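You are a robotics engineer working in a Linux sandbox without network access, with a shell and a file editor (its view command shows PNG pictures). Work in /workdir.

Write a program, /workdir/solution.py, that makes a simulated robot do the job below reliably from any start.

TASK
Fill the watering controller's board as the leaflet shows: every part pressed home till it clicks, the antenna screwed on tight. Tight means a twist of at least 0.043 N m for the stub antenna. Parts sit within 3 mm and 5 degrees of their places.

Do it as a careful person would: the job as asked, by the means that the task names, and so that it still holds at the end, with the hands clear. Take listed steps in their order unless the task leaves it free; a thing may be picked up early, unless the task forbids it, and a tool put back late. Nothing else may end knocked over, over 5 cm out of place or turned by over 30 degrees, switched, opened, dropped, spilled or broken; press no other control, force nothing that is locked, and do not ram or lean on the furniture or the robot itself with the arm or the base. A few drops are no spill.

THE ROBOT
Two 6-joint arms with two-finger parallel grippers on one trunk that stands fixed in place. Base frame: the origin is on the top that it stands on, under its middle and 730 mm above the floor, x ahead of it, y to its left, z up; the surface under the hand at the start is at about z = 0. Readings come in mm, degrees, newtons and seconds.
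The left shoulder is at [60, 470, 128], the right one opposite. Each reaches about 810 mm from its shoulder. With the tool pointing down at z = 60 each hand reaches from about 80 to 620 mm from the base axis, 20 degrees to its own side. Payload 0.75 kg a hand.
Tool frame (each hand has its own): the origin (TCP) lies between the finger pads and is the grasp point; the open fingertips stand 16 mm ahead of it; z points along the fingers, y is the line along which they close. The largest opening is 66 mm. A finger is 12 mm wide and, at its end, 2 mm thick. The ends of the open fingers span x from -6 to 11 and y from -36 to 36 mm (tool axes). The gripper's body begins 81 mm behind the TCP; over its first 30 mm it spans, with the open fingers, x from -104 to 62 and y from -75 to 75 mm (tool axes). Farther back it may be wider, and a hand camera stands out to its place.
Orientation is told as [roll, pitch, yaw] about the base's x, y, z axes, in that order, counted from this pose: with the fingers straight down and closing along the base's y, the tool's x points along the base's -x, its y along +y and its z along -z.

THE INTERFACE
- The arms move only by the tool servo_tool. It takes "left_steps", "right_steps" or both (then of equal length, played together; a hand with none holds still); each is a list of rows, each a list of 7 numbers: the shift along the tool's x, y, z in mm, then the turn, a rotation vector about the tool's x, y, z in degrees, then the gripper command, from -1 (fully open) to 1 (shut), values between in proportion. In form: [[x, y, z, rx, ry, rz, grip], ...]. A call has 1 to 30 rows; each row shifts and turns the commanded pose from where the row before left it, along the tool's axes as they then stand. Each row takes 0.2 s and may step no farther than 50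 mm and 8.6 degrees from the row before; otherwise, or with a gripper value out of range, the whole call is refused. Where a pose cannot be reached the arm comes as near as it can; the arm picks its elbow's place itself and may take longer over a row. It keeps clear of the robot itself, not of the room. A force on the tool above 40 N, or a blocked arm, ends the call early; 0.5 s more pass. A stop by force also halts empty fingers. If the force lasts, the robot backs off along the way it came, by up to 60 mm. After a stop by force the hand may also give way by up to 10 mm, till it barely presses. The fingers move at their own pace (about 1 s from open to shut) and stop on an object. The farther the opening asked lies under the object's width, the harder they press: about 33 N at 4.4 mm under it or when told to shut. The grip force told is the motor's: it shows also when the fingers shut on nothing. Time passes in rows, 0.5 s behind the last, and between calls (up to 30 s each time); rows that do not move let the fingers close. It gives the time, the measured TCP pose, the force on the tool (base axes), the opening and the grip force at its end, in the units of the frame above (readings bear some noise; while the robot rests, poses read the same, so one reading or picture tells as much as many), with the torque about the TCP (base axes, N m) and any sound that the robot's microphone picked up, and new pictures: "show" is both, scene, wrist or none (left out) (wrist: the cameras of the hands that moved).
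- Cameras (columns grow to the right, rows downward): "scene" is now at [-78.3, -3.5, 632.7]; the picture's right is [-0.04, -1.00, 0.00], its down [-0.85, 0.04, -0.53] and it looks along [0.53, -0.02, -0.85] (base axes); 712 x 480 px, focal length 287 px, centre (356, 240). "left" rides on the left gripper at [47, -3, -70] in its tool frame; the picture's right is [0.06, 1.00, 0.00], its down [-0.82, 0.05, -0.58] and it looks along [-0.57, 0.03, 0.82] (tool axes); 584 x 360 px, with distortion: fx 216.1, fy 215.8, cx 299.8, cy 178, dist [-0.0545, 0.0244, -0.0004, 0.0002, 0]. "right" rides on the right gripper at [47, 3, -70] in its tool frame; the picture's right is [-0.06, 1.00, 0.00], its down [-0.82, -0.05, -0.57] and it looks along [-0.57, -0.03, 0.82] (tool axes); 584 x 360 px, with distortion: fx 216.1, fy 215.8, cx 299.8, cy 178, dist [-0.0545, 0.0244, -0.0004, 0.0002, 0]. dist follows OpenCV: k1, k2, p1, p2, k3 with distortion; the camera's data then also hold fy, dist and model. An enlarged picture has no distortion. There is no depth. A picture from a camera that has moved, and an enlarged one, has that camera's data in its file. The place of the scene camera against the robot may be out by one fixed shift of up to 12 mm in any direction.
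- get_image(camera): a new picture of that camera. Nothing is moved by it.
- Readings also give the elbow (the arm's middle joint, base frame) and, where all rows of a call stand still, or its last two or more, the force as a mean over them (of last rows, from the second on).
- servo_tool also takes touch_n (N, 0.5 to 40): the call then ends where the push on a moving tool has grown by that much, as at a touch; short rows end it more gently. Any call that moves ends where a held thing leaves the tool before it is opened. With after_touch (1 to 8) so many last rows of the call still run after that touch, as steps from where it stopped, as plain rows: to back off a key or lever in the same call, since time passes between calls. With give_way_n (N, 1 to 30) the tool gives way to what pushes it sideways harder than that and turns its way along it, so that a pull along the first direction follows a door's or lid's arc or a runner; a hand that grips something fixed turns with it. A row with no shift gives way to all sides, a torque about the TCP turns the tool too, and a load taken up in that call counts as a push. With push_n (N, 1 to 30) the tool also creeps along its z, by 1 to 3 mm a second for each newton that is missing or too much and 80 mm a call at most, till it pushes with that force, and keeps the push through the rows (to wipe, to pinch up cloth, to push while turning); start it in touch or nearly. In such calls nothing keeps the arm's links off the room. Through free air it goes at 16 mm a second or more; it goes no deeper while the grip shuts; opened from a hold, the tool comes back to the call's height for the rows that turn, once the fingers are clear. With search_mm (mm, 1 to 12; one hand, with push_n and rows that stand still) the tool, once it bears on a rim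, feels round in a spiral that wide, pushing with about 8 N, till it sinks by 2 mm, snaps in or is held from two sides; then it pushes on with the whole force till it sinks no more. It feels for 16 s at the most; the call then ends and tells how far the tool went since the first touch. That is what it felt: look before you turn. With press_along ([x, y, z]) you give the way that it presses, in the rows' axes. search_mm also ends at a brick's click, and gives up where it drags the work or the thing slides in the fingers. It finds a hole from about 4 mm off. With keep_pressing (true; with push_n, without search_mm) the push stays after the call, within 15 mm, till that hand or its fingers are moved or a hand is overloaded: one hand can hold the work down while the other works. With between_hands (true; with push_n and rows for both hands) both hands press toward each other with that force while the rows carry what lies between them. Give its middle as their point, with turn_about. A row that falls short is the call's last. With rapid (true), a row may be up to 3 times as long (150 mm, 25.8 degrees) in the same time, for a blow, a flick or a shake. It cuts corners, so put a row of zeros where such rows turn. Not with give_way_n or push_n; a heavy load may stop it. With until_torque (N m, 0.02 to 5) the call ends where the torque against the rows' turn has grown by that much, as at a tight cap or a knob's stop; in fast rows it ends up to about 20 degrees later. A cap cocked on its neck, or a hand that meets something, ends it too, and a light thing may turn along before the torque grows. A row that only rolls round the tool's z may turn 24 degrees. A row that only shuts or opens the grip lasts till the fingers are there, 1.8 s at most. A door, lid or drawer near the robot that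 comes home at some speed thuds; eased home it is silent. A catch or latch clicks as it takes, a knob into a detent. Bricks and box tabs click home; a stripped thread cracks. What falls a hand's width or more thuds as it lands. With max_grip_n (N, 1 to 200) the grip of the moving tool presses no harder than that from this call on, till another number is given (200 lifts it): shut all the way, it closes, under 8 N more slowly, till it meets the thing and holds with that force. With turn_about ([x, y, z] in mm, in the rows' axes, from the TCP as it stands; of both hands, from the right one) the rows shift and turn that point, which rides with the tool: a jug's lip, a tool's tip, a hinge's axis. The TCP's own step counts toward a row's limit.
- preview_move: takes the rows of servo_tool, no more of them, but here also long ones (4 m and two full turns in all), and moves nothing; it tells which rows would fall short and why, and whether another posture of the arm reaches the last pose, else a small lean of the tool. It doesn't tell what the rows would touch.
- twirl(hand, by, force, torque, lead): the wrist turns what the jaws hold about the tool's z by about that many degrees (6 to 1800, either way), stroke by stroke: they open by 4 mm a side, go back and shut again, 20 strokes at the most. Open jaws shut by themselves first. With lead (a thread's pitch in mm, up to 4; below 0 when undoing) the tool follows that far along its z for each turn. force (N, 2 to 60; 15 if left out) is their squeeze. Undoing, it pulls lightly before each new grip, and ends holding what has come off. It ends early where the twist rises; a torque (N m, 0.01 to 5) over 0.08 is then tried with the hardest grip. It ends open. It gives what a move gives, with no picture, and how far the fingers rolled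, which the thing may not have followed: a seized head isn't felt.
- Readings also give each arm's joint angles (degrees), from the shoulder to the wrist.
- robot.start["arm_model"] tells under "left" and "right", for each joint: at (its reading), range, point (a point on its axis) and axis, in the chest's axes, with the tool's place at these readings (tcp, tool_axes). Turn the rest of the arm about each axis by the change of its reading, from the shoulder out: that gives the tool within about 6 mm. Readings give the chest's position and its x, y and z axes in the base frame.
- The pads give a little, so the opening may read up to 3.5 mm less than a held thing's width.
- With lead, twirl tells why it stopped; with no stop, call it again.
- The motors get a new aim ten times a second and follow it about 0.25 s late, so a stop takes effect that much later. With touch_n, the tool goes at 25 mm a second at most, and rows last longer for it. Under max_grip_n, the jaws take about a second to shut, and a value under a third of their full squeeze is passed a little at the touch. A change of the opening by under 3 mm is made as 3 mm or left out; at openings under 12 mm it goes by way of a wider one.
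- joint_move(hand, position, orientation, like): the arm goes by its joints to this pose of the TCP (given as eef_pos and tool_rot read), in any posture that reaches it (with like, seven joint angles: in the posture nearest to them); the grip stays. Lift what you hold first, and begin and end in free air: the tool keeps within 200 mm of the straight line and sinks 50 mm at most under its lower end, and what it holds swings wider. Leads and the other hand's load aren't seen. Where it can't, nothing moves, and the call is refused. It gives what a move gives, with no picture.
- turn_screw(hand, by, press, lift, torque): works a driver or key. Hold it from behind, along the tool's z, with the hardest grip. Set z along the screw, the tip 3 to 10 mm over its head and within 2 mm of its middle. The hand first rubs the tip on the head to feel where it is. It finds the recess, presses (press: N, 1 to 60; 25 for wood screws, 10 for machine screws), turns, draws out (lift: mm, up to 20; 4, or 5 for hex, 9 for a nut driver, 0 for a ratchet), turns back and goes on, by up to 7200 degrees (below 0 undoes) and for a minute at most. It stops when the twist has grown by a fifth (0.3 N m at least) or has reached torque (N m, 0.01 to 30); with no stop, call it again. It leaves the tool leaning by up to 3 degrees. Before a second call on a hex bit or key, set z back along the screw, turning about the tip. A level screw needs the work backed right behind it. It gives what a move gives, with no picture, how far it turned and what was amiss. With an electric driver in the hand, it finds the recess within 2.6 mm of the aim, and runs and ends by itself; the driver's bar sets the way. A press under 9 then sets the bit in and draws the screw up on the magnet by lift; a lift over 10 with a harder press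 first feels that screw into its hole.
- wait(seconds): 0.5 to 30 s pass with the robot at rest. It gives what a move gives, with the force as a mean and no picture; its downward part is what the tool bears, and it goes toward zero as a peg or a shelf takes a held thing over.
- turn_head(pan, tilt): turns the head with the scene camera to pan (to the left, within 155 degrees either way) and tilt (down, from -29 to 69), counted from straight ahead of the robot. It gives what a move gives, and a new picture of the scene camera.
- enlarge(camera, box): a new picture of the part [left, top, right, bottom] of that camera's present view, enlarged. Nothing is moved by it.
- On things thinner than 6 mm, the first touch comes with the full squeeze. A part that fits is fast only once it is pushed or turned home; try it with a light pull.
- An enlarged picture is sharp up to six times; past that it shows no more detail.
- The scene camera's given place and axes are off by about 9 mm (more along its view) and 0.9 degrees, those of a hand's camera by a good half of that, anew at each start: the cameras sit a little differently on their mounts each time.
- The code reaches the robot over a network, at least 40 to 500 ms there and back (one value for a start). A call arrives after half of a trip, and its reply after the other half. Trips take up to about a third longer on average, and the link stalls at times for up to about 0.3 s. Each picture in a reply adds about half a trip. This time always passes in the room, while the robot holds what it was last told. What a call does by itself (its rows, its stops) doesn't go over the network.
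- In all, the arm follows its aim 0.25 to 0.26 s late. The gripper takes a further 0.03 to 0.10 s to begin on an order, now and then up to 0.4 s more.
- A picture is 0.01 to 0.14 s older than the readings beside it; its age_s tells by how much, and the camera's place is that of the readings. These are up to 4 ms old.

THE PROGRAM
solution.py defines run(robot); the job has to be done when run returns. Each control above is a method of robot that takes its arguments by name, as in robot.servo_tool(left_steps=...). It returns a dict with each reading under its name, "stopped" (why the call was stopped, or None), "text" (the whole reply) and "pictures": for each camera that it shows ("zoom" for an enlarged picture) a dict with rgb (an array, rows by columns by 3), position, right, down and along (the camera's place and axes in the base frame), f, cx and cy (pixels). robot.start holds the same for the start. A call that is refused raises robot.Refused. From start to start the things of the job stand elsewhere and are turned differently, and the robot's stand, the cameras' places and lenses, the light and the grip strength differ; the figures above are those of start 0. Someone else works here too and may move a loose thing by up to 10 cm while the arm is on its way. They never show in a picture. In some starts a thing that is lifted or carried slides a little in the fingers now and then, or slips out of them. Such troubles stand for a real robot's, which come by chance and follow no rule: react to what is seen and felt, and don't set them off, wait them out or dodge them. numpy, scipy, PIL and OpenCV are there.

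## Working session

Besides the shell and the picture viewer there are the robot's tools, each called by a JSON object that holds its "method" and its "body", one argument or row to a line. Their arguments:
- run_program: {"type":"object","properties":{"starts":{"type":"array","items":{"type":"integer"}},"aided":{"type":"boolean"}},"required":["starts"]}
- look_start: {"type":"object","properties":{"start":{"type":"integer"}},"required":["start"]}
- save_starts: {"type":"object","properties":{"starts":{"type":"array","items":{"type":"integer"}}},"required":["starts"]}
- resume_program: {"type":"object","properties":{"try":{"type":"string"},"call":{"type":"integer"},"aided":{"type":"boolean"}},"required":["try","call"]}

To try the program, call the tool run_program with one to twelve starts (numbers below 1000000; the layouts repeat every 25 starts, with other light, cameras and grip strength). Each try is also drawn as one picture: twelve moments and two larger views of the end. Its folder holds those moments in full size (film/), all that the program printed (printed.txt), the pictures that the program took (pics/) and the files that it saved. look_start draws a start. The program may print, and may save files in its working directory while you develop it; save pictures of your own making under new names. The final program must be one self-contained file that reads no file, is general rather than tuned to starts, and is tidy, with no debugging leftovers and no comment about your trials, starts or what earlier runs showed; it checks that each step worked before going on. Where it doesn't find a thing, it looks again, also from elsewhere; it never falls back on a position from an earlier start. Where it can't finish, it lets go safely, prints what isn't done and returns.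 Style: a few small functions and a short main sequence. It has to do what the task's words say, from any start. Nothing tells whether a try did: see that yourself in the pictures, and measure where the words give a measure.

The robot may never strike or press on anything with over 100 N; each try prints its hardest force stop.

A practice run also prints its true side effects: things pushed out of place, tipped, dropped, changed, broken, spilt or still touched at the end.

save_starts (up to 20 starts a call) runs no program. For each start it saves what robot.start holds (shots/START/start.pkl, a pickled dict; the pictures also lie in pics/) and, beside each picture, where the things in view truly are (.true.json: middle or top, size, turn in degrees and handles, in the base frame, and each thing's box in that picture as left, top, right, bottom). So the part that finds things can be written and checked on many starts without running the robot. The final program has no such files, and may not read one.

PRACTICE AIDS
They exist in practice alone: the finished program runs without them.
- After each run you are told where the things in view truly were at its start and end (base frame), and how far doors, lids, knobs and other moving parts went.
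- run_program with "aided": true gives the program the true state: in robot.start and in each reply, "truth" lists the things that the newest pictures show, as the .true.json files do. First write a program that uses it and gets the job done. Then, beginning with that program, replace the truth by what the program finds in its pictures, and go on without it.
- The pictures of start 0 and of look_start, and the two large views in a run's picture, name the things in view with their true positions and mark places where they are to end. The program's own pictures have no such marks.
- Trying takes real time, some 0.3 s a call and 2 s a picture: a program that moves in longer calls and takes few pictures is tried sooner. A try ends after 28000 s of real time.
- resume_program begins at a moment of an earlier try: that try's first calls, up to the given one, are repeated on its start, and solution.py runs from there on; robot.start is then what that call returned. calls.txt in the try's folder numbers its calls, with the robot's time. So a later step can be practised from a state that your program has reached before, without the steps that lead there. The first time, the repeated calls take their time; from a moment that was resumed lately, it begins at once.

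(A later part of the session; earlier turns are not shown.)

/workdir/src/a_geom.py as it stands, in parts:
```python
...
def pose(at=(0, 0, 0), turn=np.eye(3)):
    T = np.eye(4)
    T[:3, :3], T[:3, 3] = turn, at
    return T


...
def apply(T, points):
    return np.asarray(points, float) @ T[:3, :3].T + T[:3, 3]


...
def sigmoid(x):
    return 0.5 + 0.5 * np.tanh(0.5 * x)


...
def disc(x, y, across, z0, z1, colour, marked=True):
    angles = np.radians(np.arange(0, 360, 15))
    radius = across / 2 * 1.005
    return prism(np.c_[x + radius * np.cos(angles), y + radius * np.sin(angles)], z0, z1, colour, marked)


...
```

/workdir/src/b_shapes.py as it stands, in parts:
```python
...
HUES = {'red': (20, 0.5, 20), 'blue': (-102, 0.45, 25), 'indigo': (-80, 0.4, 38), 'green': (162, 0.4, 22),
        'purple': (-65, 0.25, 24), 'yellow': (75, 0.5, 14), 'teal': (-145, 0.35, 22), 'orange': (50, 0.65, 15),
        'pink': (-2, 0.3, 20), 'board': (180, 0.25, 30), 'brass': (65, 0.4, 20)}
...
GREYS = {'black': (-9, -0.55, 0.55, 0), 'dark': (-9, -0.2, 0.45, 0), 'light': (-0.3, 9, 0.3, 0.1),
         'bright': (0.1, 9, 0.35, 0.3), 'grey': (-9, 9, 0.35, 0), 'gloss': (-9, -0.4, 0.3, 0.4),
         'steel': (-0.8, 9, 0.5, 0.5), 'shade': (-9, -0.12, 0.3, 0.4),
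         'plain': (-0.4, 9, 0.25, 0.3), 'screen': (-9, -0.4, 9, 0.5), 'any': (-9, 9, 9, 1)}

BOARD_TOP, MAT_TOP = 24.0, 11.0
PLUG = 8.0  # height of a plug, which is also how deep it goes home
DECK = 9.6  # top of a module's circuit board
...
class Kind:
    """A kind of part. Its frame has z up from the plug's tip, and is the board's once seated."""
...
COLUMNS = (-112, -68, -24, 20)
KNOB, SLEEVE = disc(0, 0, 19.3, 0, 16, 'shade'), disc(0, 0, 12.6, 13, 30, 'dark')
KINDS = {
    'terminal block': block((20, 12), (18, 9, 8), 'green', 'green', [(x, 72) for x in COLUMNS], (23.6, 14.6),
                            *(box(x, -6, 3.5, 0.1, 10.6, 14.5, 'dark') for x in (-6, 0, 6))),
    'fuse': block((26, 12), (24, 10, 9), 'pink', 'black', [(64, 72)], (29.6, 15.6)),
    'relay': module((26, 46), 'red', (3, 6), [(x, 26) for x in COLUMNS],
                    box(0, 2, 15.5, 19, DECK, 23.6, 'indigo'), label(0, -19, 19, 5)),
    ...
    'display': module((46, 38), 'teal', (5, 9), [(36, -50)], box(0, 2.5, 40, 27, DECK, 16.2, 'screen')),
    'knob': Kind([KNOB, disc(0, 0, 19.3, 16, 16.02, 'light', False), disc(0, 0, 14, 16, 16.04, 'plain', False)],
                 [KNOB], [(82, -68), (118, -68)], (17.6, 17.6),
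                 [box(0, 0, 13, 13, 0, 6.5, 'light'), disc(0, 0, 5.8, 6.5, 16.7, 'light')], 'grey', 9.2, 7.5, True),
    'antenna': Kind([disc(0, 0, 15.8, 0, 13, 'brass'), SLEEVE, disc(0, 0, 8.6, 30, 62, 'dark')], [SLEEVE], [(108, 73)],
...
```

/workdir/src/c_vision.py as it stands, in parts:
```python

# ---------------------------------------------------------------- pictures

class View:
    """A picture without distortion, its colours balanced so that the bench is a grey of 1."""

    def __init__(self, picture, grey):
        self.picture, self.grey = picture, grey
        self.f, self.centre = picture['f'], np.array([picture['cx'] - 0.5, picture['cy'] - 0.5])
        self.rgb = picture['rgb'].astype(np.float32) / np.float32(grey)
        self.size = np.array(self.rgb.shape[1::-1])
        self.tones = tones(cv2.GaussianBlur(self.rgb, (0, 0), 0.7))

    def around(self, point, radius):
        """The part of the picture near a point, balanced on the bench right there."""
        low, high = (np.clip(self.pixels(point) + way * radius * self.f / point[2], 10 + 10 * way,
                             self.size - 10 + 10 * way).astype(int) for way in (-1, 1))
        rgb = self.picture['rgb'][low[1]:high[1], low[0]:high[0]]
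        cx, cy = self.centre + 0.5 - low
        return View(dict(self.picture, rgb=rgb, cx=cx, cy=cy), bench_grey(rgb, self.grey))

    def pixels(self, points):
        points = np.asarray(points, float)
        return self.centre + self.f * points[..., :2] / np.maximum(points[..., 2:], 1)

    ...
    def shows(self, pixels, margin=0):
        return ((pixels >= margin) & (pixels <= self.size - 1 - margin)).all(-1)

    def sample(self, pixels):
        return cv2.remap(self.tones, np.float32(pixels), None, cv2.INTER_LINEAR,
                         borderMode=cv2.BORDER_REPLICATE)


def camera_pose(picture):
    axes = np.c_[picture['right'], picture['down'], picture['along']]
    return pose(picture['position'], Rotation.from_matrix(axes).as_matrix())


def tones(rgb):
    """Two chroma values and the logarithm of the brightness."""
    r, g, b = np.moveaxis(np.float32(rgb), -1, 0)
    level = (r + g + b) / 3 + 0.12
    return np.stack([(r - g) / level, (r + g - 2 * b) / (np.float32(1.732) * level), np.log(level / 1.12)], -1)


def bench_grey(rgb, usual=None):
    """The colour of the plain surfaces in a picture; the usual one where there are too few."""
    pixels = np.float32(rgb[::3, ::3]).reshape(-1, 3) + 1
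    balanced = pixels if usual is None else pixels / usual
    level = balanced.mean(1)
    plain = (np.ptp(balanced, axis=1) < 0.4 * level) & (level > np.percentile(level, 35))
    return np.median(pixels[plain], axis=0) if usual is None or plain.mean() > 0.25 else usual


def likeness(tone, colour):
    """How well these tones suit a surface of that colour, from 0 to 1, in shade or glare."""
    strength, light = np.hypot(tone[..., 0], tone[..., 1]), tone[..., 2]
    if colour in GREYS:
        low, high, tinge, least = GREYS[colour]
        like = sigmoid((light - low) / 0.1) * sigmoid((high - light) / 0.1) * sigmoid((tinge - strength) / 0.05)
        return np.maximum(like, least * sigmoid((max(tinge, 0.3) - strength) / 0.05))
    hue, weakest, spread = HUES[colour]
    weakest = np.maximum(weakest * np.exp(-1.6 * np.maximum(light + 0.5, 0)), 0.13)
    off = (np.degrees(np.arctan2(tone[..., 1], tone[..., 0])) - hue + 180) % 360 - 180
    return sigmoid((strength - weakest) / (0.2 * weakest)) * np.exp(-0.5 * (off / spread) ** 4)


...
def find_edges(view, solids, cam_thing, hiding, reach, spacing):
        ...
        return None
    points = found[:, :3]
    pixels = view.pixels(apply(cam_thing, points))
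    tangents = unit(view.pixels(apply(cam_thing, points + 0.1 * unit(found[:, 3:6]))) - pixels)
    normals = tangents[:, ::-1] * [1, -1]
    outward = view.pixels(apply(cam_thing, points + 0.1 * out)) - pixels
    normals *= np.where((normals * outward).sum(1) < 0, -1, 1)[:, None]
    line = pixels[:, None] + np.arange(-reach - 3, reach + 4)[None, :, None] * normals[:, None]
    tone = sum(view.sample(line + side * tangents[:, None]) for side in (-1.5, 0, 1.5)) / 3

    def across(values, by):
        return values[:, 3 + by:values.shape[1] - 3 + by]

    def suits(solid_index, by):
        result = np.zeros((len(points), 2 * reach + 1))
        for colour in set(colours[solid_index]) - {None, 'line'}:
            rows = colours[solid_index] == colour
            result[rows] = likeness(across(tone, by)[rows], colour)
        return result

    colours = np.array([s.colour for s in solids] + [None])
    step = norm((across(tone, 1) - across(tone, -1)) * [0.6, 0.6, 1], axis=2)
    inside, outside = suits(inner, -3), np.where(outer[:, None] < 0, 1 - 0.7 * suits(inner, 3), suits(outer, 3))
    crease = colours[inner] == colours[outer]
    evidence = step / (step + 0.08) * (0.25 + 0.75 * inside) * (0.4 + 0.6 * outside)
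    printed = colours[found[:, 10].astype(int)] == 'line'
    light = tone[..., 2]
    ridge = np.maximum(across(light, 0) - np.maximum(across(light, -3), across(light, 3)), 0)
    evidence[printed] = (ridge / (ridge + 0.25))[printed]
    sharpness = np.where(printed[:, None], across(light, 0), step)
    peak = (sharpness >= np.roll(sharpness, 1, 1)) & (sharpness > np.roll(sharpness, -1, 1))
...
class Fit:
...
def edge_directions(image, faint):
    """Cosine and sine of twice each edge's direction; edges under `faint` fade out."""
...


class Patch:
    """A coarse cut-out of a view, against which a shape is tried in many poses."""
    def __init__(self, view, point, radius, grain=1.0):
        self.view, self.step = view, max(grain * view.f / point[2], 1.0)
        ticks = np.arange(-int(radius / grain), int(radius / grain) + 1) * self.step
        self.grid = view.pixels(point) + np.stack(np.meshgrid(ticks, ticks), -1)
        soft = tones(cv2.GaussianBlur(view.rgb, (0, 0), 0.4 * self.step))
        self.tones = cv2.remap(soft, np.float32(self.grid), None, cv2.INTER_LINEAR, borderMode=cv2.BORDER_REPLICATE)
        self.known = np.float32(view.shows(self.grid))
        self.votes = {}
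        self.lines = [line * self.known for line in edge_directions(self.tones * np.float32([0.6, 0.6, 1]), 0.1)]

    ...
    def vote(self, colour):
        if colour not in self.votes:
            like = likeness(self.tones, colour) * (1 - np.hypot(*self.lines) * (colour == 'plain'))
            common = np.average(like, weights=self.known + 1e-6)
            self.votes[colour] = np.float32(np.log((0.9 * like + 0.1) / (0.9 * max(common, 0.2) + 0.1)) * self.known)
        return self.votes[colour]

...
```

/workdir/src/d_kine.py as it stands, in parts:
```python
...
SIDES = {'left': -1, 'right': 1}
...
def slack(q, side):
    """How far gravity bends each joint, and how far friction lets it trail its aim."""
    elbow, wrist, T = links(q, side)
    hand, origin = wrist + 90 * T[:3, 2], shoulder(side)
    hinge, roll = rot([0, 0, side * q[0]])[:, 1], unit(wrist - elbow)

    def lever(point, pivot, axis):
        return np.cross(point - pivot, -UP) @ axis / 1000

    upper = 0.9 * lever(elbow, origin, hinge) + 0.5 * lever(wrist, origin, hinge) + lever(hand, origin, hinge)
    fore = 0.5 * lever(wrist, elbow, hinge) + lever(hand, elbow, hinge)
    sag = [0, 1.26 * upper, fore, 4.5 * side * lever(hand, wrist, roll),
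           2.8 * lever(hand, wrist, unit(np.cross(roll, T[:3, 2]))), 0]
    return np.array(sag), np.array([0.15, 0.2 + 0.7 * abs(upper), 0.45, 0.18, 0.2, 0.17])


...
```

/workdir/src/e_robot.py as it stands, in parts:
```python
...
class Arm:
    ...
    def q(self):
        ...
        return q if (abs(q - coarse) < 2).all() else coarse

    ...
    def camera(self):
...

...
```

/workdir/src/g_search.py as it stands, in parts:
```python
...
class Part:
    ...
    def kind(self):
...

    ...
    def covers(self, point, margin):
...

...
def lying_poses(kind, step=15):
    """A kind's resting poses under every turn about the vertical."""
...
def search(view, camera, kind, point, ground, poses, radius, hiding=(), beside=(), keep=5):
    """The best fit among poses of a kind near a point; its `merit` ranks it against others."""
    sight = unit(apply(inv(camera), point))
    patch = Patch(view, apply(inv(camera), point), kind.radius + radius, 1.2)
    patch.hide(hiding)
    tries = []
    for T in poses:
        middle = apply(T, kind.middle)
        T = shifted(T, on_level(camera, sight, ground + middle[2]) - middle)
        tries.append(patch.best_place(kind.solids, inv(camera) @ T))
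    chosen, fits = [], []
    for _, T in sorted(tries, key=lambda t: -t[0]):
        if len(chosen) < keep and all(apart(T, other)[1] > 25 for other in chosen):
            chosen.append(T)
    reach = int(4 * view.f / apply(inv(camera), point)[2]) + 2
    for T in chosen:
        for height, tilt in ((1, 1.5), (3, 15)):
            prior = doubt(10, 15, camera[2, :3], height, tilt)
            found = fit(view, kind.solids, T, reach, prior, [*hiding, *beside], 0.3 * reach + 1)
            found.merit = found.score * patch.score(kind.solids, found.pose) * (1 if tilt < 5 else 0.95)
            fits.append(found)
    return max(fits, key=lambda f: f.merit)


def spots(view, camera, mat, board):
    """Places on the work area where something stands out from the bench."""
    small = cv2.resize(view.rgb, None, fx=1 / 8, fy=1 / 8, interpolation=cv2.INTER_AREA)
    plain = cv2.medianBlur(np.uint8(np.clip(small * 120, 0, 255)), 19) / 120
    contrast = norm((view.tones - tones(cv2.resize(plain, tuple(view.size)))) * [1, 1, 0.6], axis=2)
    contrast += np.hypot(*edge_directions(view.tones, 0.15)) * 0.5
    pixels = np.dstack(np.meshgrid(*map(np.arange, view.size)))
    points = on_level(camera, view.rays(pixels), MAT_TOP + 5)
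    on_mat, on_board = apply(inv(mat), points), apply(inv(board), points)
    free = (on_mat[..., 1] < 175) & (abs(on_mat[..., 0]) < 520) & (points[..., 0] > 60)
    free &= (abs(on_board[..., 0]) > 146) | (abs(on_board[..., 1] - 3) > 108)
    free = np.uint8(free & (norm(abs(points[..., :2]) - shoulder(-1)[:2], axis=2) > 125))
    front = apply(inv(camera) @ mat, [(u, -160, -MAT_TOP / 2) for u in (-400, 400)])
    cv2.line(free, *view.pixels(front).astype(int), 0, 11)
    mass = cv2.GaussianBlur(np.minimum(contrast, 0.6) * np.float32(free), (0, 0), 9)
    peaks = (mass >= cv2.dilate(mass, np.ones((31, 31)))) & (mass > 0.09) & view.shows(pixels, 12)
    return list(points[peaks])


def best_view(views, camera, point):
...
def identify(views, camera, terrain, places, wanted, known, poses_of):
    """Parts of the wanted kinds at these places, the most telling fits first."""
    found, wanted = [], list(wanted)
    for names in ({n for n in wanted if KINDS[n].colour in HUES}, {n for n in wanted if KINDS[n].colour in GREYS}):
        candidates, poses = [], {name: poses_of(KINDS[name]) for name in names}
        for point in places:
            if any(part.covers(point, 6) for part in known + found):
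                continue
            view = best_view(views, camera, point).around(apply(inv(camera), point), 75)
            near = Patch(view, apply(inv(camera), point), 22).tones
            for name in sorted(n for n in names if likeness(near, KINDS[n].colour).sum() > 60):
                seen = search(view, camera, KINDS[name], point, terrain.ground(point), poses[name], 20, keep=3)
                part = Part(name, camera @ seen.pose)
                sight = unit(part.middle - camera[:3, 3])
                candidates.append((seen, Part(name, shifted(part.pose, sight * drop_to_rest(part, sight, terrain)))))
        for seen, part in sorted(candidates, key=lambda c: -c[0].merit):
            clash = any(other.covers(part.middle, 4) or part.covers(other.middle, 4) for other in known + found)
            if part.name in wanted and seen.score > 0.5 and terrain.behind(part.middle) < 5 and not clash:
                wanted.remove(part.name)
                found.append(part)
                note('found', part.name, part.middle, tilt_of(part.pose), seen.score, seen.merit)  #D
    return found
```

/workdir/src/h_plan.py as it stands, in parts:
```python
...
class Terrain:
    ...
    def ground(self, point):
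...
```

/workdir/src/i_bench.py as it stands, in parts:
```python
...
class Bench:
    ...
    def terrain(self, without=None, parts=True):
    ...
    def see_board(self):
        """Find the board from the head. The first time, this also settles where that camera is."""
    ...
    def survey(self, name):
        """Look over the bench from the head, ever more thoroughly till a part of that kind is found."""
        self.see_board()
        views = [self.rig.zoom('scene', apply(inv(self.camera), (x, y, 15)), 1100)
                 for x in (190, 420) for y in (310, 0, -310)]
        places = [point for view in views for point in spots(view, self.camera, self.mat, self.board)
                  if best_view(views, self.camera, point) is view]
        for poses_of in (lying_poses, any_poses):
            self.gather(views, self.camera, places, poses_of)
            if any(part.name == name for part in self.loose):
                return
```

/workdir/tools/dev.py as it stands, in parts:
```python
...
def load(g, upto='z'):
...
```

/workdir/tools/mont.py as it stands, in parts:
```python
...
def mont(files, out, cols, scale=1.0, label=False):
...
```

View /workdir/tmp/a.png

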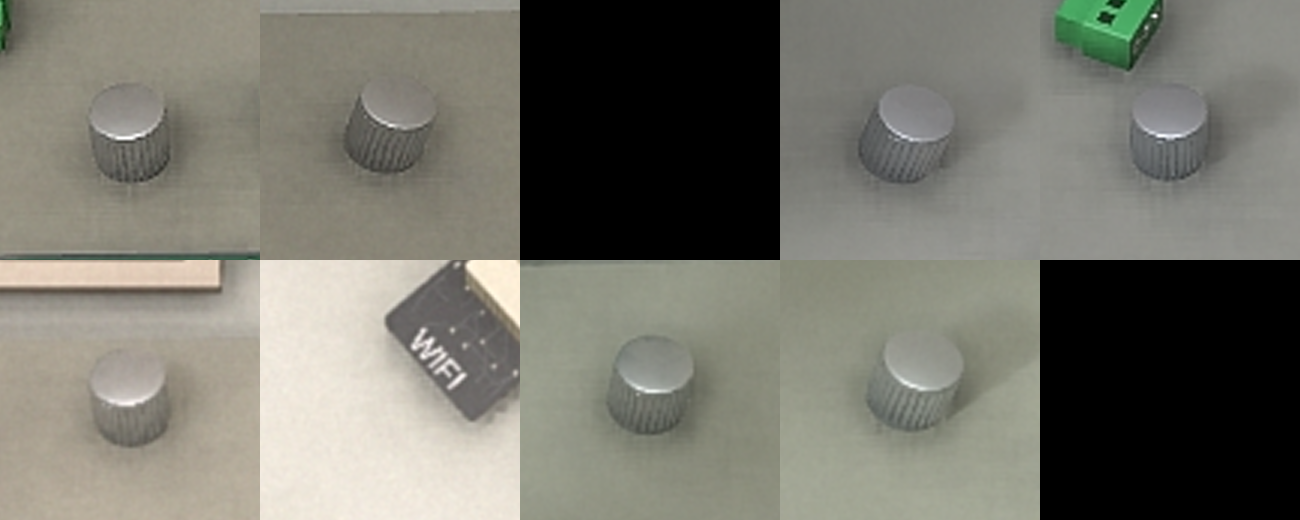

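```bash
cd /workdir && python - <<'E'
import re
def sub(f,a,b,n=1):
    s=open(f).read(); assert a in s,(f,a); open(f,'w').write(s.replace(a,b) if n==0 else s.replace(a,b,n))
c='src/c_vision.py'
sub(c,"""        self.tones = tones(cv2.GaussianBlur(self.rgb, (0, 0), 0.7))
""","""        self.rough = roughness(self.rgb)
        self.tones = self.softened(0.7)

    def softened(self, blur):
        return np.dstack([tones(cv2.GaussianBlur(self.rgb, (0, 0), blur)), self.rough])
""")
sub(c,"""def bench_grey(""","""def roughness(rgb):
    \"\"\"The strength of fine detail, as a multiple of the picture's grain.\"\"\"
    light = np.log(rgb.mean(2) + np.float32(0.12))
    detail = cv2.GaussianBlur(light, (0, 0), 0.6) - cv2.GaussianBlur(light, (0, 0), 1.6)
    strength = cv2.GaussianBlur(abs(detail), (0, 0), 1.8)
    return strength / max(np.median(strength), 0.002)


def bench_grey(""")
sub(c,"""    if colour in GREYS:
""","""    if colour in FINISHES:
        return sigmoid(FINISHES[colour] * (tone[..., 3] - 2.6) / 0.4) * sigmoid((0.35 - strength) / 0.05)
    if colour in GREYS:
""")
sub(c,"* [0.6, 0.6, 1], axis=2)\n    inside","* CONTRAST, axis=2)\n    inside")
sub(c,"""        soft = tones(cv2.GaussianBlur(view.rgb, (0, 0), 0.4 * self.step))
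        self.tones = cv2.remap(soft, np.float32(self.grid), None, cv2.INTER_LINEAR, borderMode=cv2.BORDER_REPLICATE)
""","""        self.tones = sampled(view.softened(0.4 * self.step), self.grid)
""")
sub(c,"self.tones * np.float32([0.6, 0.6, 1])","self.tones * CONTRAST")
sub(c,"likeness(self.tones, colour) * (1 - np.hypot(*self.lines) * (colour == 'plain'))","likeness(self.tones, colour)")
sub(c,"""
    def sample(self, pixels):
        return cv2.remap(self.tones, np.float32(pixels), None, cv2.INTER_LINEAR,
                         borderMode=cv2.BORDER_REPLICATE)
""","""

def sampled(image, pixels):
    return cv2.remap(image, np.float32(pixels), None, cv2.INTER_LINEAR, borderMode=cv2.BORDER_REPLICATE)
""")
sub(c,"view.sample(line + side","sampled(view.tones, line + side")
sub(c,"""pictures

class View""","""pictures

CONTRAST = np.float32([0.6, 0.6, 1, 0])  # how much each of a pixel's tones counts toward an edge


class View""")
b='src/b_shapes.py'
sub(b,"""         'plain': (-0.4, 9, 0.25, 0.3), 'screen'""","""         'screen'""")
sub(b,"'steel': (-0.8, 9, 0.5, 0.5), 'shade': (-9, -0.12, 0.3, 0.4),\n         ","'steel': (-0.8, 9, 0.5, 0.5), ")
sub(b,"""
BOARD_TOP,""","""FINISHES = {'ribbed': 1, 'smooth': -1}  # grey surfaces told by their fine detail

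BOARD_TOP,""")
sub(b,"disc(0, 0, 19.3, 0, 16, 'shade')","disc(0, 0, 18.2, 0, 16, 'ribbed')")
sub(b,"disc(0, 0, 19.3, 16, 16.02, 'light', False), disc(0, 0, 14, 16, 16.04, 'plain', False)","disc(0, 0, 18.2, 16, 16.02, 'grey', False), disc(0, 0, 12, 16, 16.04, 'smooth', False)")
sub(b,"'light')], 'grey', 9.2","'light')], 'ribbed', 9.2")
g='src/g_search.py'
sub(g,"norm((view.tones - tones(","norm((view.tones[..., :3] - tones(")
sub(g,"edge_directions(view.tones, 0.15)","edge_directions(view.tones[..., :3], 0.15)")
sub(g,"KINDS[n].colour in GREYS}","KINDS[n].colour not in HUES}")
sub('src/d_kine.py',"np.array([0.15, 0.2 + 0.7 * abs(upper), 0.45, 0.18, 0.2, 0.17])","np.array([0.135, 0.2 + 0.7 * abs(upper), 0.24, 0.11, 0.16, 0.08])")
E
cat > tools/replay.py <<'E'
import sys,os,re; sys.path.insert(0,'/workdir/tools')
from dev import *
from mont import mont
load(globals(),'j')
LOG=[]
def note(*a,pic=None): LOG.append(a)
def tilt_of(T): return float(np.degrees(np.arccos(np.clip(T[2,2],-1,1))))
def pic(f):
    j=json.load(open(f)); j['rgb']=np.ascontiguousarray(cv2.imread(f.replace('.json','.png'))[...,::-1]); return j
class FakeArm(Arm):
    def __init__(s,hand): s.hand,s.side=hand,SIDES[hand]; s.base,s.zero,s.local,s.parked=np.eye(4),np.zeros(6),np.eye(4),True; s.load=np.zeros((0,3)); s.mount=pose((47,0,-70),np.array([[0,1,0],[-.82,0,-.572],[-.572,0,.82]]).T)
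class FakeRig:
    def __init__(s,run):
        fs=[f for f in sorted(glob.glob(f'/workdir/runs/{run}/pics/*.json'),key=lambda f:int(f.split('/')[-1].split('_')[0]))][:90]
        js=[json.load(open(f)) for f in fs]; keep=[(f,j) for f,j in zip(fs,js) if j['position'][2]>500]
        s.greys={'scene':bench_grey(pic(keep[0][0])['rgb'])}
        k=next(i for i in range(len(keep)) if all('zoom' in f for f,_ in keep[i:i+7]))
        s.q=[f for f,_ in keep[k-1:k+7]]
    def call(s,name,**k): return dict(pictures=dict(scene=pic(s.q.pop(0))))
    def zoom(s,*a): return View(pic(s.q.pop(0)),s.greys['scene'])
def bench_of(run,name='terminal block'):
    b=object.__new__(Bench); b.rig=FakeRig(run); b.arms=[FakeArm(h) for h in SIDES]
    b.camera=b.board=b.mat=None; b.loose,b.seated,b.fixtures,b.mistaken=[],[],[],[]
    b.survey(name); return b
def getv(f):
    d=pickle.load(open(f,'rb')); return d,View(dict(d['pic'],rgb=cv2.imdecode(d['pic']['rgb'],1)),d['grey'])
E
cat > tmp/t_sv.py <<'E'
exec(open('/workdir/tools/replay.py').read())
for run in sys.argv[1:]:
    LOG.clear(); t=time.time(); b=bench_of(run)
    print(run,len(b.loose),b.missing,round(time.time()-t),[(l[1][:4],l[2].round().astype(int).tolist(),round(l[3]),round(float(l[4]),2),round(l[5])) for l in LOG if l[0]=='found' and (l[1]=='knob' or l[4]<.7)])
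    pickle.dump((b.board,b.mat,b.fixtures and [s.corners for s in b.fixtures],[(p.name,p.pose) for p in b.loose]),open(f'tmp/bench_{run}.pkl','wb'))
E
python tmp/t_sv.py 015_start6 015_start9 015_start21 > tmp/o1 2>&1 & python tmp/t_sv.py 014_start26 014_start28; wait; cat tmp/o1
```

```text
014_start26 19 [] 46 [('wire', [120, -23, 9], 1, 0.69, 830), ('knob', [444, 80, 20], 1, 0.67, 231), ('knob', [158, 320, 21], 91, 0.61, 105)]
014_start28 19 [] 66 [('knob', [432, -158, 19], 180, 0.72, 280), ('knob', [396, -272, 19], 1, 0.66, 230)]
015_start6 19 [] 59 [('rela', [195, 352, 23], 1, 0.68, 760), ('knob', [489, -283, 19], 1, 0.65, 249), ('knob', [466, 87, 19], 1, 0.7, 240)]
015_start9 19 [] 68 [('knob', [478, 22, 19], 1, 0.55, 134), ('knob', [221, 269, 20], 90, 0.65, 132)]
015_start21 19 [] 52 [('knob', [447, -308, 19], 180, 0.65, 265), ('knob', [467, -26, 19], 1, 0.7, 242)]
```

```bash
cd /workdir && cat > tmp/t_view.py <<'E'
exec(open('/workdir/tools/replay.py').read())
ims=[]
for a in sys.argv[1:]:
    run,x,y=a.split(':'); b=object.__new__(Bench); b.rig=FakeRig(run); b.arms=[]; b.camera=b.board=b.mat=None; b.seated=[]; b.see_board()
    views=[b.rig.zoom() for _ in range(6)]; p=np.array([float(x),float(y),18]); v=best_view(views,b.camera,p); c=v.pixels(apply(inv(b.camera),p))
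    im=v.picture['rgb'].copy()
    for s in spots(v,b.camera,b.mat,b.board): cv2.circle(im,tuple(v.pixels(apply(inv(b.camera),s)).astype(int).tolist()),2,(255,0,255),-1)
    M=np.array([[1.6,0,130-1.6*c[0]],[0,1.6,130-1.6*c[1]]])
    ims+=[cv2.warpAffine(im,M,(260,260)),cv2.warpAffine(np.dstack([np.uint8(np.clip(v.rough*40,0,255))]*3),M,(260,260))]
mont(ims[::2]+ims[1::2],'tmp/a.png',len(ims)//2)
E
OMP_NUM_THREADS=1 python tmp/t_view.py 015_start9:221:269 015_start9:478:22 014_start26:282:-241 014_start26:158:320 015_start6:197:362
```

```text
(no output)
```

View /workdir/tmp/a.png

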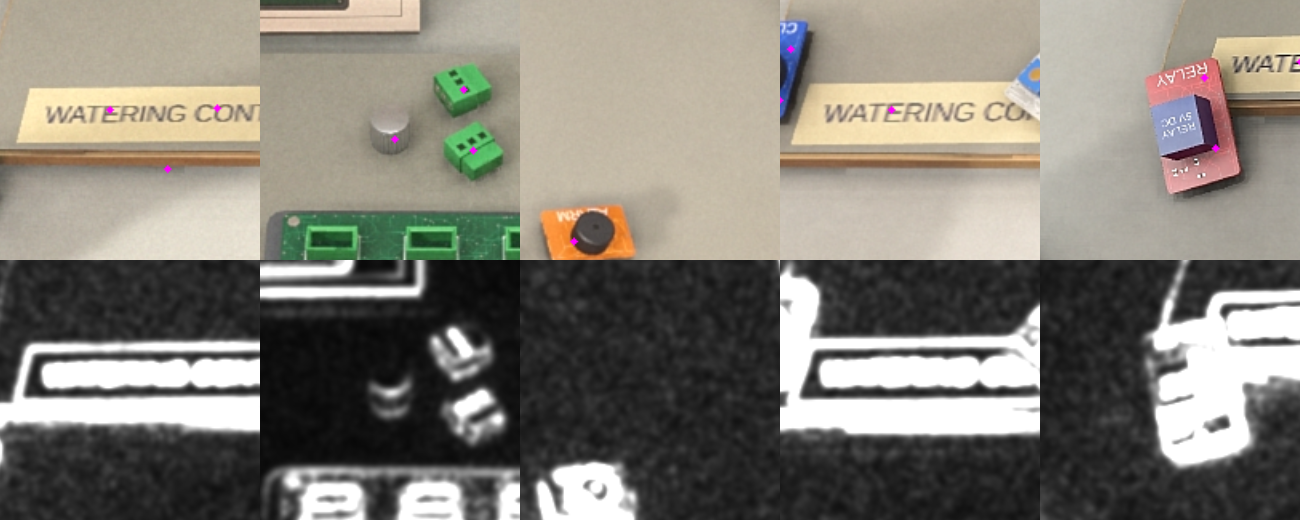

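```bash
cd /workdir && cat > tmp/t_tiles.py <<'E'
exec(open('/workdir/tools/replay.py').read())
ims=[]
for run in sys.argv[1:]:
    b=object.__new__(Bench); b.rig=FakeRig(run); b.arms=[]; b.camera=b.board=b.mat=None; b.seated=[]; b.see_board()
    views=[b.rig.zoom() for _ in range(6)]
    X,Y=np.meshgrid(np.arange(600,20,-.9),np.arange(560,-560,-.9),indexing='ij'); P=apply(inv(b.camera),np.dstack([X,Y,0*X+12]))
    out=np.zeros((*X.shape,3),np.uint8); best=np.full(X.shape,.5)
    for v in views:
        px=v.pixels(P); m=abs(px/v.size-.5).max(-1); im=v.picture['rgb'].copy()
        for s in spots(v,b.camera,b.mat,b.board): cv2.circle(im,tuple(v.pixels(apply(inv(b.camera),s)).astype(int).tolist()),2,(255,0,255),-1)
        out[m<best]=sampled(im,px)[m<best]; best=np.minimum(best,m)
    ims.append(out)
mont(ims,'tmp/a.png',1)
E
OMP_NUM_THREADS=1 python tmp/t_tiles.py 015_start9 014_start26
```

```text
(no output)
```

View /workdir/tmp/a.png

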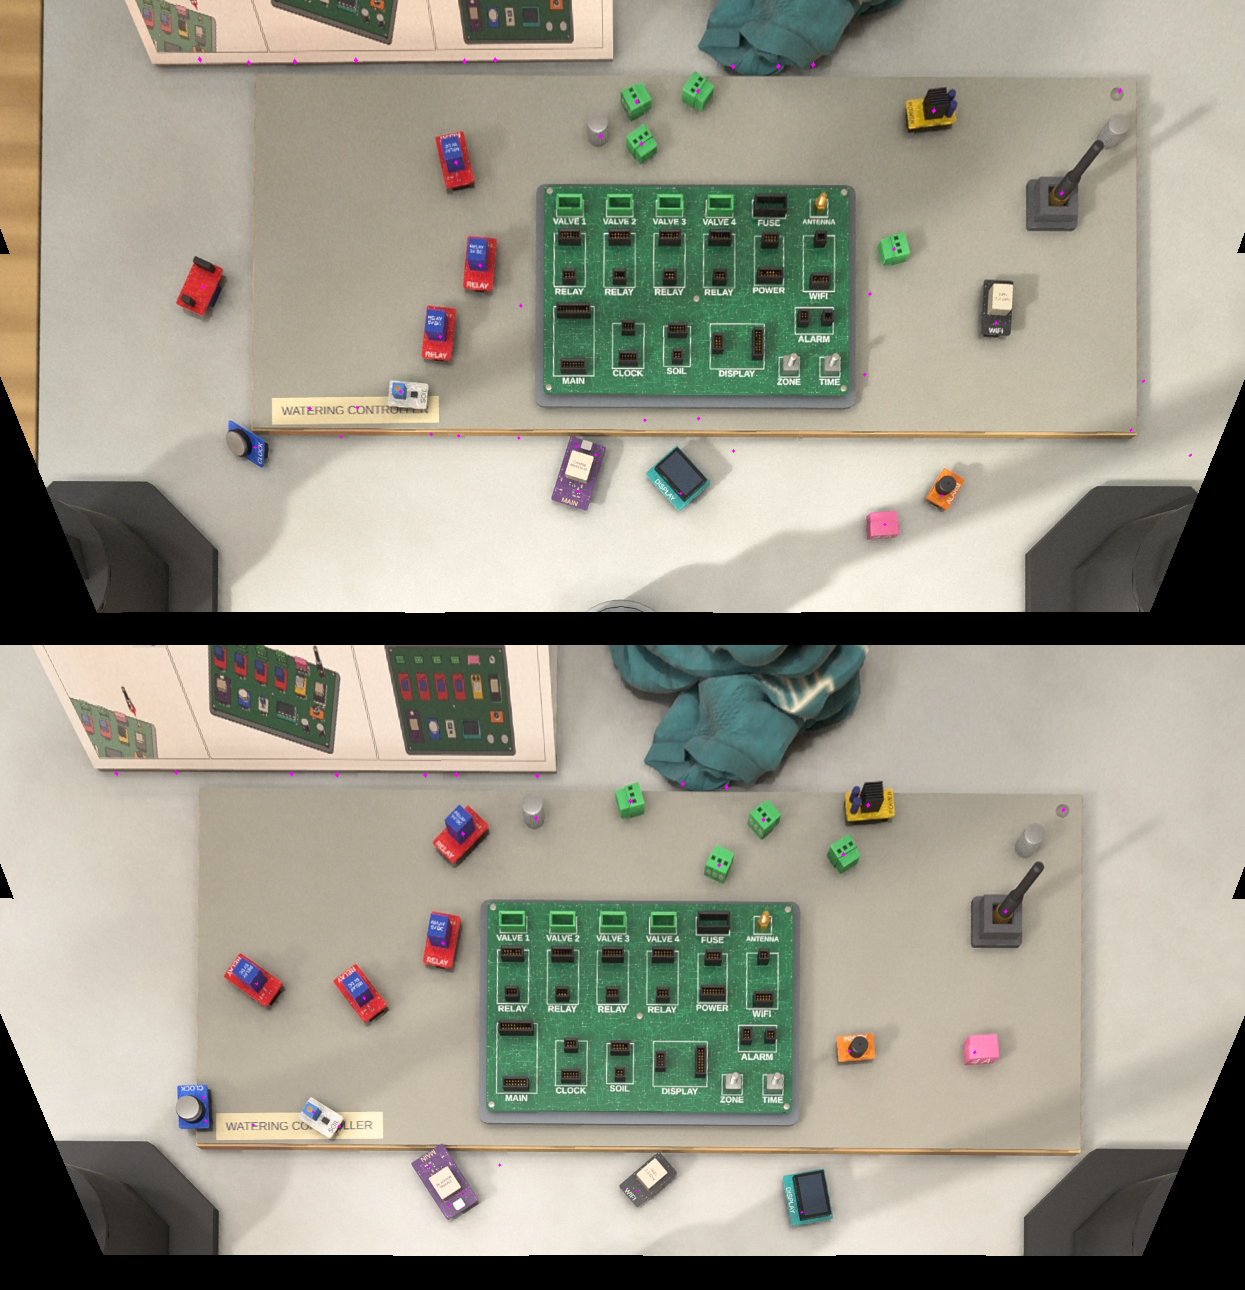

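```bash
cd /workdir && cat > tools/sub.py <<'E'
def sub(f,a,b,n=1):
    f=f if '/' in f else [x for x in __import__('glob').glob(f'/workdir/src/{f}_*.py')][0]
    s=open(f).read(); assert a in s,(f,a); open(f,'w').write(s.replace(a,b) if n==0 else s.replace(a,b,n))
E
python - <<'E'
exec(open('tools/sub.py').read())
sub('c',"max(np.median(strength), 0.002)","max(np.percentile(strength[::3, ::3], 25), 0.002)")
sub('c',"(tone[..., 3] - 2.6) / 0.4","(tone[..., 3] - 2.8) / 0.4")
sub('g',"0.15)) * 0.5\n","0.15)) * 0.5 + np.clip(0.15 * (view.rough - 2), 0, 0.3)\n")
sub('b',"""Kind([KNOB, disc(0, 0, 18.2, 16, 16.02, 'grey', False), disc(0, 0, 12, 16, 16.04, 'smooth', False)],""",
"""Kind([KNOB, disc(0, 0, 18.2, 16, 16.02, 'grey', False), disc(0, 0, 12, 16, 16.04, 'smooth', False),
                  disc(0, 0, 18.2, -0.02, 0, 'grey', False), disc(0, 0, 6.5, -0.04, 0, 'dark')],""")
E
export OMP_NUM_THREADS=1 OPENBLAS_NUM_THREADS=1; python -m cProfile -s tottime tmp/t_sv.py 015_start9 | head -22 | cut -c1-200
```

```text
015_start9 19 [] 83 [('knob', [478, 22, 19], 0, 0.6, 196), ('knob', [221, 233, 20], 82, 0.51, 110)]
         24902798 function calls (24883930 primitive calls) in 84.072 seconds

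   Ordered by: internal time

   ncalls  tottime  percall  cumtime  percall filename:lineno(function)
   169621   30.660    0.000   30.660    0.000 {matchTemplate}
    34687   10.193    0.000   13.048    0.000 a_geom.py:146(cast)
  1002101    6.200    0.000    6.200    0.000 {method 'reduce' of 'numpy.ufunc' objects}
    30747    2.150    0.000   53.541    0.002 c_vision.py:253(scores)
    99439    1.384    0.000    1.920    0.000 _index_tricks_impl.py:344(__getitem__)
    60480    1.283    0.000    3.429    0.000 c_vision.py:34(rays)
    29450    1.209    0.000    1.628    0.000 c_vision.py:75(likeness)
   235477    1.124    0.000    2.810    0.000 _linalg.py:2623(norm)
   109217    0.999    0.000    1.033    0.000 c_vision.py:30(pixels)
    50168    0.995    0.000    2.998    0.000 numeric.py:1556(cross)
     3732    0.988    0.000   11.427    0.003 c_vision.py:132(find_edges)
     3732    0.969    0.000    6.416    0.002 c_vision.py:103(visible_marks)
   191602    0.914    0.000    0.958    0.000 a_geom.py:39(apply)
    70761    0.764    0.000    1.483    0.000 _linalg.py:557(inv)
    16170    0.754    0.000    2.787    0.000 c_vision.py:175(match_edges)
   317592    0.741    0.000    1.130    0.000 numeric.py:1420(normalize_axis_tuple)
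```

```bash
cd /workdir && cat > tmp/t_dbg.py <<'E'
exec(open('/workdir/tools/replay.py').read())
run=sys.argv[1]
b=object.__new__(Bench); b.rig=FakeRig(run); b.arms=[]; b.camera=b.board=b.mat=None; b.seated=[];b.loose=[];b.fixtures=[]; b.see_board()
views=[b.rig.zoom() for _ in range(6)]
places=[p for v in views for p in spots(v,b.camera,b.mat,b.board) if best_view(views,b.camera,p) is v]
print(len(places),{n:len(lying_poses(k)) for n,k in KINDS.items()})
known=[Part(*x) for x in pickle.load(open(f'tmp/bench_{run}.pkl','rb'))[3] if KINDS[x[0]].colour in HUES]
T=b.terrain(parts=False)
for p in places:
    if any(k.covers(p,6) for k in known): continue
    v=best_view(views,b.camera,p).around(apply(inv(b.camera),p),75); near=Patch(v,apply(inv(b.camera),p),22).tones
    s=search(v,b.camera,KINDS['knob'],p,T.ground(p),lying_poses(KINDS['knob']),20,keep=3)
    print(p[:2].round(),[int(likeness(near,KINDS[n].colour).sum()) for n in ('knob','wireless board','soil board','holder')],round(s.score,2),round(s.merit),round(tilt_of(b.camera@s.pose)))
E
python tmp/t_dbg.py 015_start9
```

```text
51 {'terminal block': 144, 'fuse': 144, 'relay': 264, 'wireless board': 192, 'power module': 192, 'soil board': 288, 'clock board': 192, 'main controller': 48, 'alarm': 192, 'display': 96, 'knob': 26, 'antenna': 26, 'holder': 24}
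[244. 198.] [1217, 785, 1536, 537] 0.63 169 90
[232. 235.] [1199, 746, 1536, 659] 0.44 87 90
[231. 279.] [1113, 704, 1551, 446] 0.44 99 90
[206. 247.] [789, 756, 1283, 887] 0.51 110 82
[221. -68.] [734, 736, 1208, 847] 0.27 44 1
[206. 140.] [347, 726, 1467, 745] 0.31 49 92
[204.  92.] [354, 734, 1539, 641] 0.26 27 9
[201. -17.] [427, 741, 1652, 380] 0.3 38 11
[200. -93.] [369, 738, 1466, 755] 0.23 24 6
[156.  43.] [1183, 854, 865, 1270] 0.56 142 82
[64. -7.] [900, 958, 1224, 1052] 0.35 68 90
[ 286. -462.] [336, 806, 1713, 607] 0.17 9 90
[ 269. -218.] [342, 780, 1230, 858] 0.48 75 101
[ 253. -462.] [321, 806, 1769, 512] 0.18 10 90
[ 247. -215.] [420, 802, 1334, 822] 0.25 38 89
[ 211. -297.] [401, 738, 1722, 345] 0.21 27 8
[ 212. -455.] [389, 809, 1483, 835] 0.28 57 89
[ 189. -508.] [151, 807, 1952, 163] 0.2 26 1
[543. 402.] [1284, 827, 1321, 877] 0.44 74 180
[542. 261.] [869, 843, 1736, 418] 0.35 59 1
[542. 177.] [805, 817, 1798, 355] 0.35 68 0
[541. 317.] [991, 893, 1470, 802] 0.39 86 1
[489. 332.] [93, 805, 1772, 526] 0.12 1 89
[355. 332.] [98, 805, 1839, 409] 0.26 9 90
[542.  75.] [1258, 1011, 1374, 834] 0.49 82 174
[540. 138.] [1170, 944, 1551, 640] 0.6 147 90
[536. -99.] [554, 498, 745, 944] 0.39 61 90
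[ 536. -134.] [492, 520, 733, 918] 0.38 94 85
[473.  21.] [378, 811, 1723, 550] 0.6 196 0
[322.  91.] [212, 770, 1691, 446] 0.42 21 85
[ 513. -443.] [417, 806, 1647, 706] 0.31 51 90
[ 419. -390.] [1628, 1448, 454, 1699] 0.54 95 97
[ 410. -461.] [288, 805, 1719, 608] 0.15 4 87
[ 370. -461.] [315, 806, 1675, 674] 0.12 5 89
[ 328. -221.] [224, 806, 1367, 739] 0.22 14 6
[ 307. -333.] [1291, 1135, 1116, 1176] 0.62 206 102
[ 294. -220.] [267, 817, 1336, 800] 0.43 58 98
```

```bash
cd /workdir && python - <<'E'
exec(open('tools/sub.py').read())
sub('g',"""    peaks = (mass >= cv2.dilate(mass, np.ones((31, 31)))) & (mass > 0.09) & view.shows(pixels, 12)
    return list(points[peaks])
""","""    peaks = (mass >= cv2.dilate(mass, np.ones((21, 21)))) & (mass > 0.055) & view.shows(pixels, 12)
    return zip(mass[peaks], points[peaks])
""")
sub('g',"Places on the work area where something stands out from the bench.","Places on the work area where something stands out from the bench, each with how much.")
sub('g',"""    for _, T in sorted(tries, key=lambda t: -t[0]):
        if len(chosen) < keep and all(""","""    for score, T in sorted(tries, key=lambda t: -t[0]):
        if score > 110 and len(chosen) < keep and all(""")
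sub('g',"return max(fits, key=lambda f: f.merit)","return max(fits, key=lambda f: f.merit, default=Fit(tries[0][1]))")
sub('g',"""            view = best_view(views, camera, point).around(apply(inv(camera), point), 75)
            near = Patch(view, apply(inv(camera), point), 22).tones
            for name in sorted(n for n in names if likeness(near, KINDS[n].colour).sum() > 60):
""","""            view = best_view(views, camera, point).around(apply(inv(camera), point), 75)
            near = Patch(view, apply(inv(camera), point), 22).tones
            plain = {part.name for seen, part in candidates if seen.score > 0.75 and len(part.kind.seats) < 2}
            for name in sorted(n for n in names - plain if likeness(near, KINDS[n].colour).sum() > 60):
""")
sub('i',"""        places = [point for view in views for point in spots(view, self.camera, self.mat, self.board)
                  if best_view(views, self.camera, point) is view]
""","""        places = [spot for view in views for spot in spots(view, self.camera, self.mat, self.board)
                  if best_view(views, self.camera, spot[1]) is view]
        places = [point for _, point in sorted(places, key=lambda spot: -spot[0])]
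""")
E
cat > tmp/t_dbg.py <<'E'
exec(open('/workdir/tools/replay.py').read())
for run in sys.argv[1:]:
    b=object.__new__(Bench); b.rig=FakeRig(run); b.arms=[]; b.camera=b.board=b.mat=None; b.seated=[];b.loose=[];b.fixtures=[]; b.see_board()
    views=[b.rig.zoom() for _ in range(6)]
    places=[(m,p) for v in views for m,p in spots(v,b.camera,b.mat,b.board) if best_view(views,b.camera,p) is v]
    known=[Part(*x) for x in pickle.load(open(f'tmp/bench_{run}.pkl','rb'))[3] if x[0]!='knob']
    T=b.terrain(parts=False); R=[]; t=time.time()
    for m,p in places:
        if any(k.covers(p,6) for k in known): continue
        v=best_view(views,b.camera,p).around(apply(inv(b.camera),p),75)
        s=search(v,b.camera,KINDS['knob'],p,T.ground(p),lying_poses(KINDS['knob']),20,keep=3)
        R.append((round(s.merit),p[:2].round().tolist(),round(float(m),3),round(float(s.score),2),round(tilt_of(b.camera@s.pose))))
    print(run,len(places),len(R),round(time.time()-t),sorted(R)[::-1][:6])
E
python tmp/t_dbg.py 015_start9 014_start26 > tmp/o1 & python tmp/t_dbg.py 015_start6 015_start21 014_start28; wait; cat tmp/o1
```

```text
015_start6 65 47 3 [(260, [463.0, 85.0], 0.429, 0.71, 0), (243, [485.0, -281.0], 0.448, 0.64, 1), (132, [225.0, 276.0], 0.568, 0.52, 2), (129, [535.0, 431.0], 0.361, 0.58, 79), (114, [226.0, 299.0], 0.539, 0.63, 86), (107, [226.0, 323.0], 0.548, 0.46, 90)]
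015_start21 74 51 2 [(247, [444.0, -306.0], 0.444, 0.69, 0), (200, [464.0, -28.0], 0.441, 0.66, 0), (123, [524.0, 88.0], 0.428, 0.55, 90), (105, [187.0, 237.0], 0.187, 0.54, 83), (95, [526.0, -152.0], 0.432, 0.42, 90), (84, [526.0, -119.0], 0.463, 0.33, 89)]
014_start28 79 63 3 [(258, [125.0, 306.0], 0.596, 0.74, 15), (242, [102.0, -211.0], 0.595, 0.69, 91), (239, [430.0, -159.0], 0.436, 0.7, 0), (232, [392.0, -272.0], 0.418, 0.65, 1), (141, [113.0, 40.0], 0.597, 0.62, 88), (116, [478.0, 458.0], 0.33, 0.48, 81)]
015_start9 67 49 3 [(196, [473.0, 21.0], 0.358, 0.6, 0), (147, [540.0, 138.0], 0.402, 0.6, 90), (142, [156.0, 43.0], 0.597, 0.56, 82), (110, [206.0, 247.0], 0.312, 0.51, 82), (99, [231.0, 279.0], 0.482, 0.44, 90), (94, [536.0, -134.0], 0.467, 0.38, 85)]
014_start26 62 42 2 [(225, [440.0, 78.0], 0.41, 0.66, 1), (206, [106.0, -15.0], 0.585, 0.67, 87), (205, [414.0, -361.0], 0.408, 0.65, 1), (107, [469.0, -120.0], 0.462, 0.44, 90), (100, [166.0, 331.0], 0.504, 0.56, 88), (93, [478.0, 74.0], 0.234, 0.49, 90)]
```

```bash
cd /workdir && cat > tmp/t_d2.py <<'E'
exec(open('/workdir/tools/replay.py').read())
b=object.__new__(Bench); b.rig=FakeRig('015_start9'); b.arms=[]; b.camera=b.board=b.mat=None; b.seated=[];b.loose=[];b.fixtures=[]; b.see_board()
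views=[b.rig.zoom() for _ in range(6)]; p=np.array([480,-438,17.])
v=best_view(views,b.camera,p); im=v.picture['rgb'].copy()
for m,s in spots(v,b.camera,b.mat,b.board):
    if norm(s-p)<70: print(m,s); cv2.circle(im,tuple(v.pixels(apply(inv(b.camera),s)).astype(int).tolist()),1,(255,0,255),-1)
c=v.pixels(apply(inv(b.camera),p)); M=np.array([[3,0,200-3*c[0]],[0,3,200-3*c[1]]])
w=v.around(apply(inv(b.camera),p),75)
s=search(w,b.camera,KINDS['knob'],p,11,lying_poses(KINDS['knob']),20,keep=3); print(s.score,s.merit,(b.camera@s.pose)[:3,3])
mont([cv2.warpAffine(im,M,(400,400)),cv2.warpAffine(np.dstack([np.uint8(np.clip(v.rough*40,0,255))]*3),M,(400,400))],'tmp/a.png',2)
E
python tmp/t_d2.py
```

```text
0.07848156137346754 [ 527.28 -398.3    16.  ]
0.26695299547632345 [ 512.89 -443.29   16.  ]
0.6627043714622586 180.69481674584642 [ 476.09 -436.23   10.3 ]
```

View /workdir/tmp/a.png

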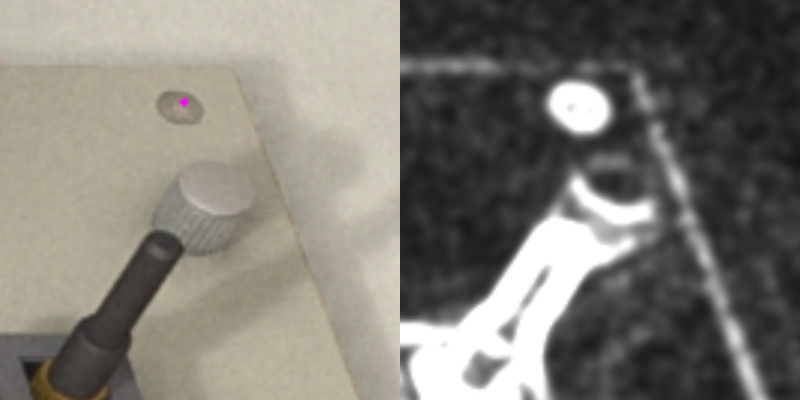

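```bash
cd /workdir && python - <<'E'
exec(open('tools/sub.py').read())
sub('g',"""    peaks = (mass >= cv2.dilate(mass, np.ones((21, 21)))) & (mass > 0.055) & view.shows(pixels, 12)
    return zip(mass[peaks], points[peaks])
""","""    while True:
        _, most, _, (column, row) = cv2.minMaxLoc(mass)
        if most < 0.16:
            return
        yield most, points[row, column]
        cv2.circle(mass, (column, row), 27, 0, -1)
""")
s=open('src/g_search.py').read()
a=s.index("        for point in places:\n            if any(part.covers"); b=s.index("                seen = search(view")
s=s[:a]+"""        for point in places:
            sure = [part for seen, part in candidates if seen.score > 0.77]
            if any(part.covers(point, 6) for part in known + found + sure):
                continue
            view = best_view(views, camera, point).around(apply(inv(camera), point), 75)
            near = Patch(view, apply(inv(camera), point), 22).tones
            for name in sorted(names - {part.name for part in sure if wanted.count(part.name) == 1}):
                if likeness(near, KINDS[name].colour).sum() < 60:
                    continue
"""+s[b:]
open('src/g_search.py','w').write(s)
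E
export OMP_NUM_THREADS=1 OPENBLAS_NUM_THREADS=1; python tmp/t_sv.py 015_start6 015_start9 015_start21 > tmp/o1 2>&1 & python tmp/t_sv.py 014_start26 014_start28; wait; cat tmp/o1
```

```text
014_start26 19 [] 93 [('knob', [444, 80, 20], 1, 0.66, 225), ('knob', [418, -362, 19], 1, 0.65, 205)]
014_start28 19 [] 50 [('knob', [432, -158, 19], 0, 0.7, 239), ('knob', [396, -272, 19], 1, 0.65, 232)]
015_start6 19 [] 46 [('rela', [195, 352, 23], 1, 0.69, 753), ('knob', [467, 87, 19], 0, 0.71, 260), ('knob', [489, -283, 19], 1, 0.64, 243)]
015_start9 19 [] 42 [('knob', [477, 22, 19], 1, 0.6, 202), ('knob', [475, -435, 19], 1, 0.64, 195)]
015_start21 19 [] 53 [('knob', [448, -308, 19], 0, 0.69, 247), ('knob', [467, -26, 19], 1, 0.66, 207)]
```

```bash
cd /workdir
ls runs/014_start28/pics | grep png | sort -n | tail -5; tail -12 runs/014_start28/calls.txt | cut -c1-200; python - <<'E'
import sys; sys.path.insert(0,'tools')
from mont import mont
import glob
fs=sorted(glob.glob('runs/014_start28/pics/7*zoom.png'))[-3:]+sorted(glob.glob('runs/014_start26/pics/15*zoom.png'))[-3:]
mont(fs,'tmp/a.png',3,0.8,True)
E
```

```text
738_zoom.png
740_zoom.png
742_zoom.png
748_zoom.png
750_zoom.png
691 1211.8 s servo_tool
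692 1212.9 s servo_tool
693 1214.6 s servo_tool
694 1317.5 s twirl
695 1317.6 s enlarge
696 1334.4 s twirl
697 1334.6 s enlarge
698 1336.1 s servo_tool
699 1337.6 s servo_tool
700 1338.9 s servo_tool
701 1339.9 s joint_move
702 1345.3 s servo_tool
```

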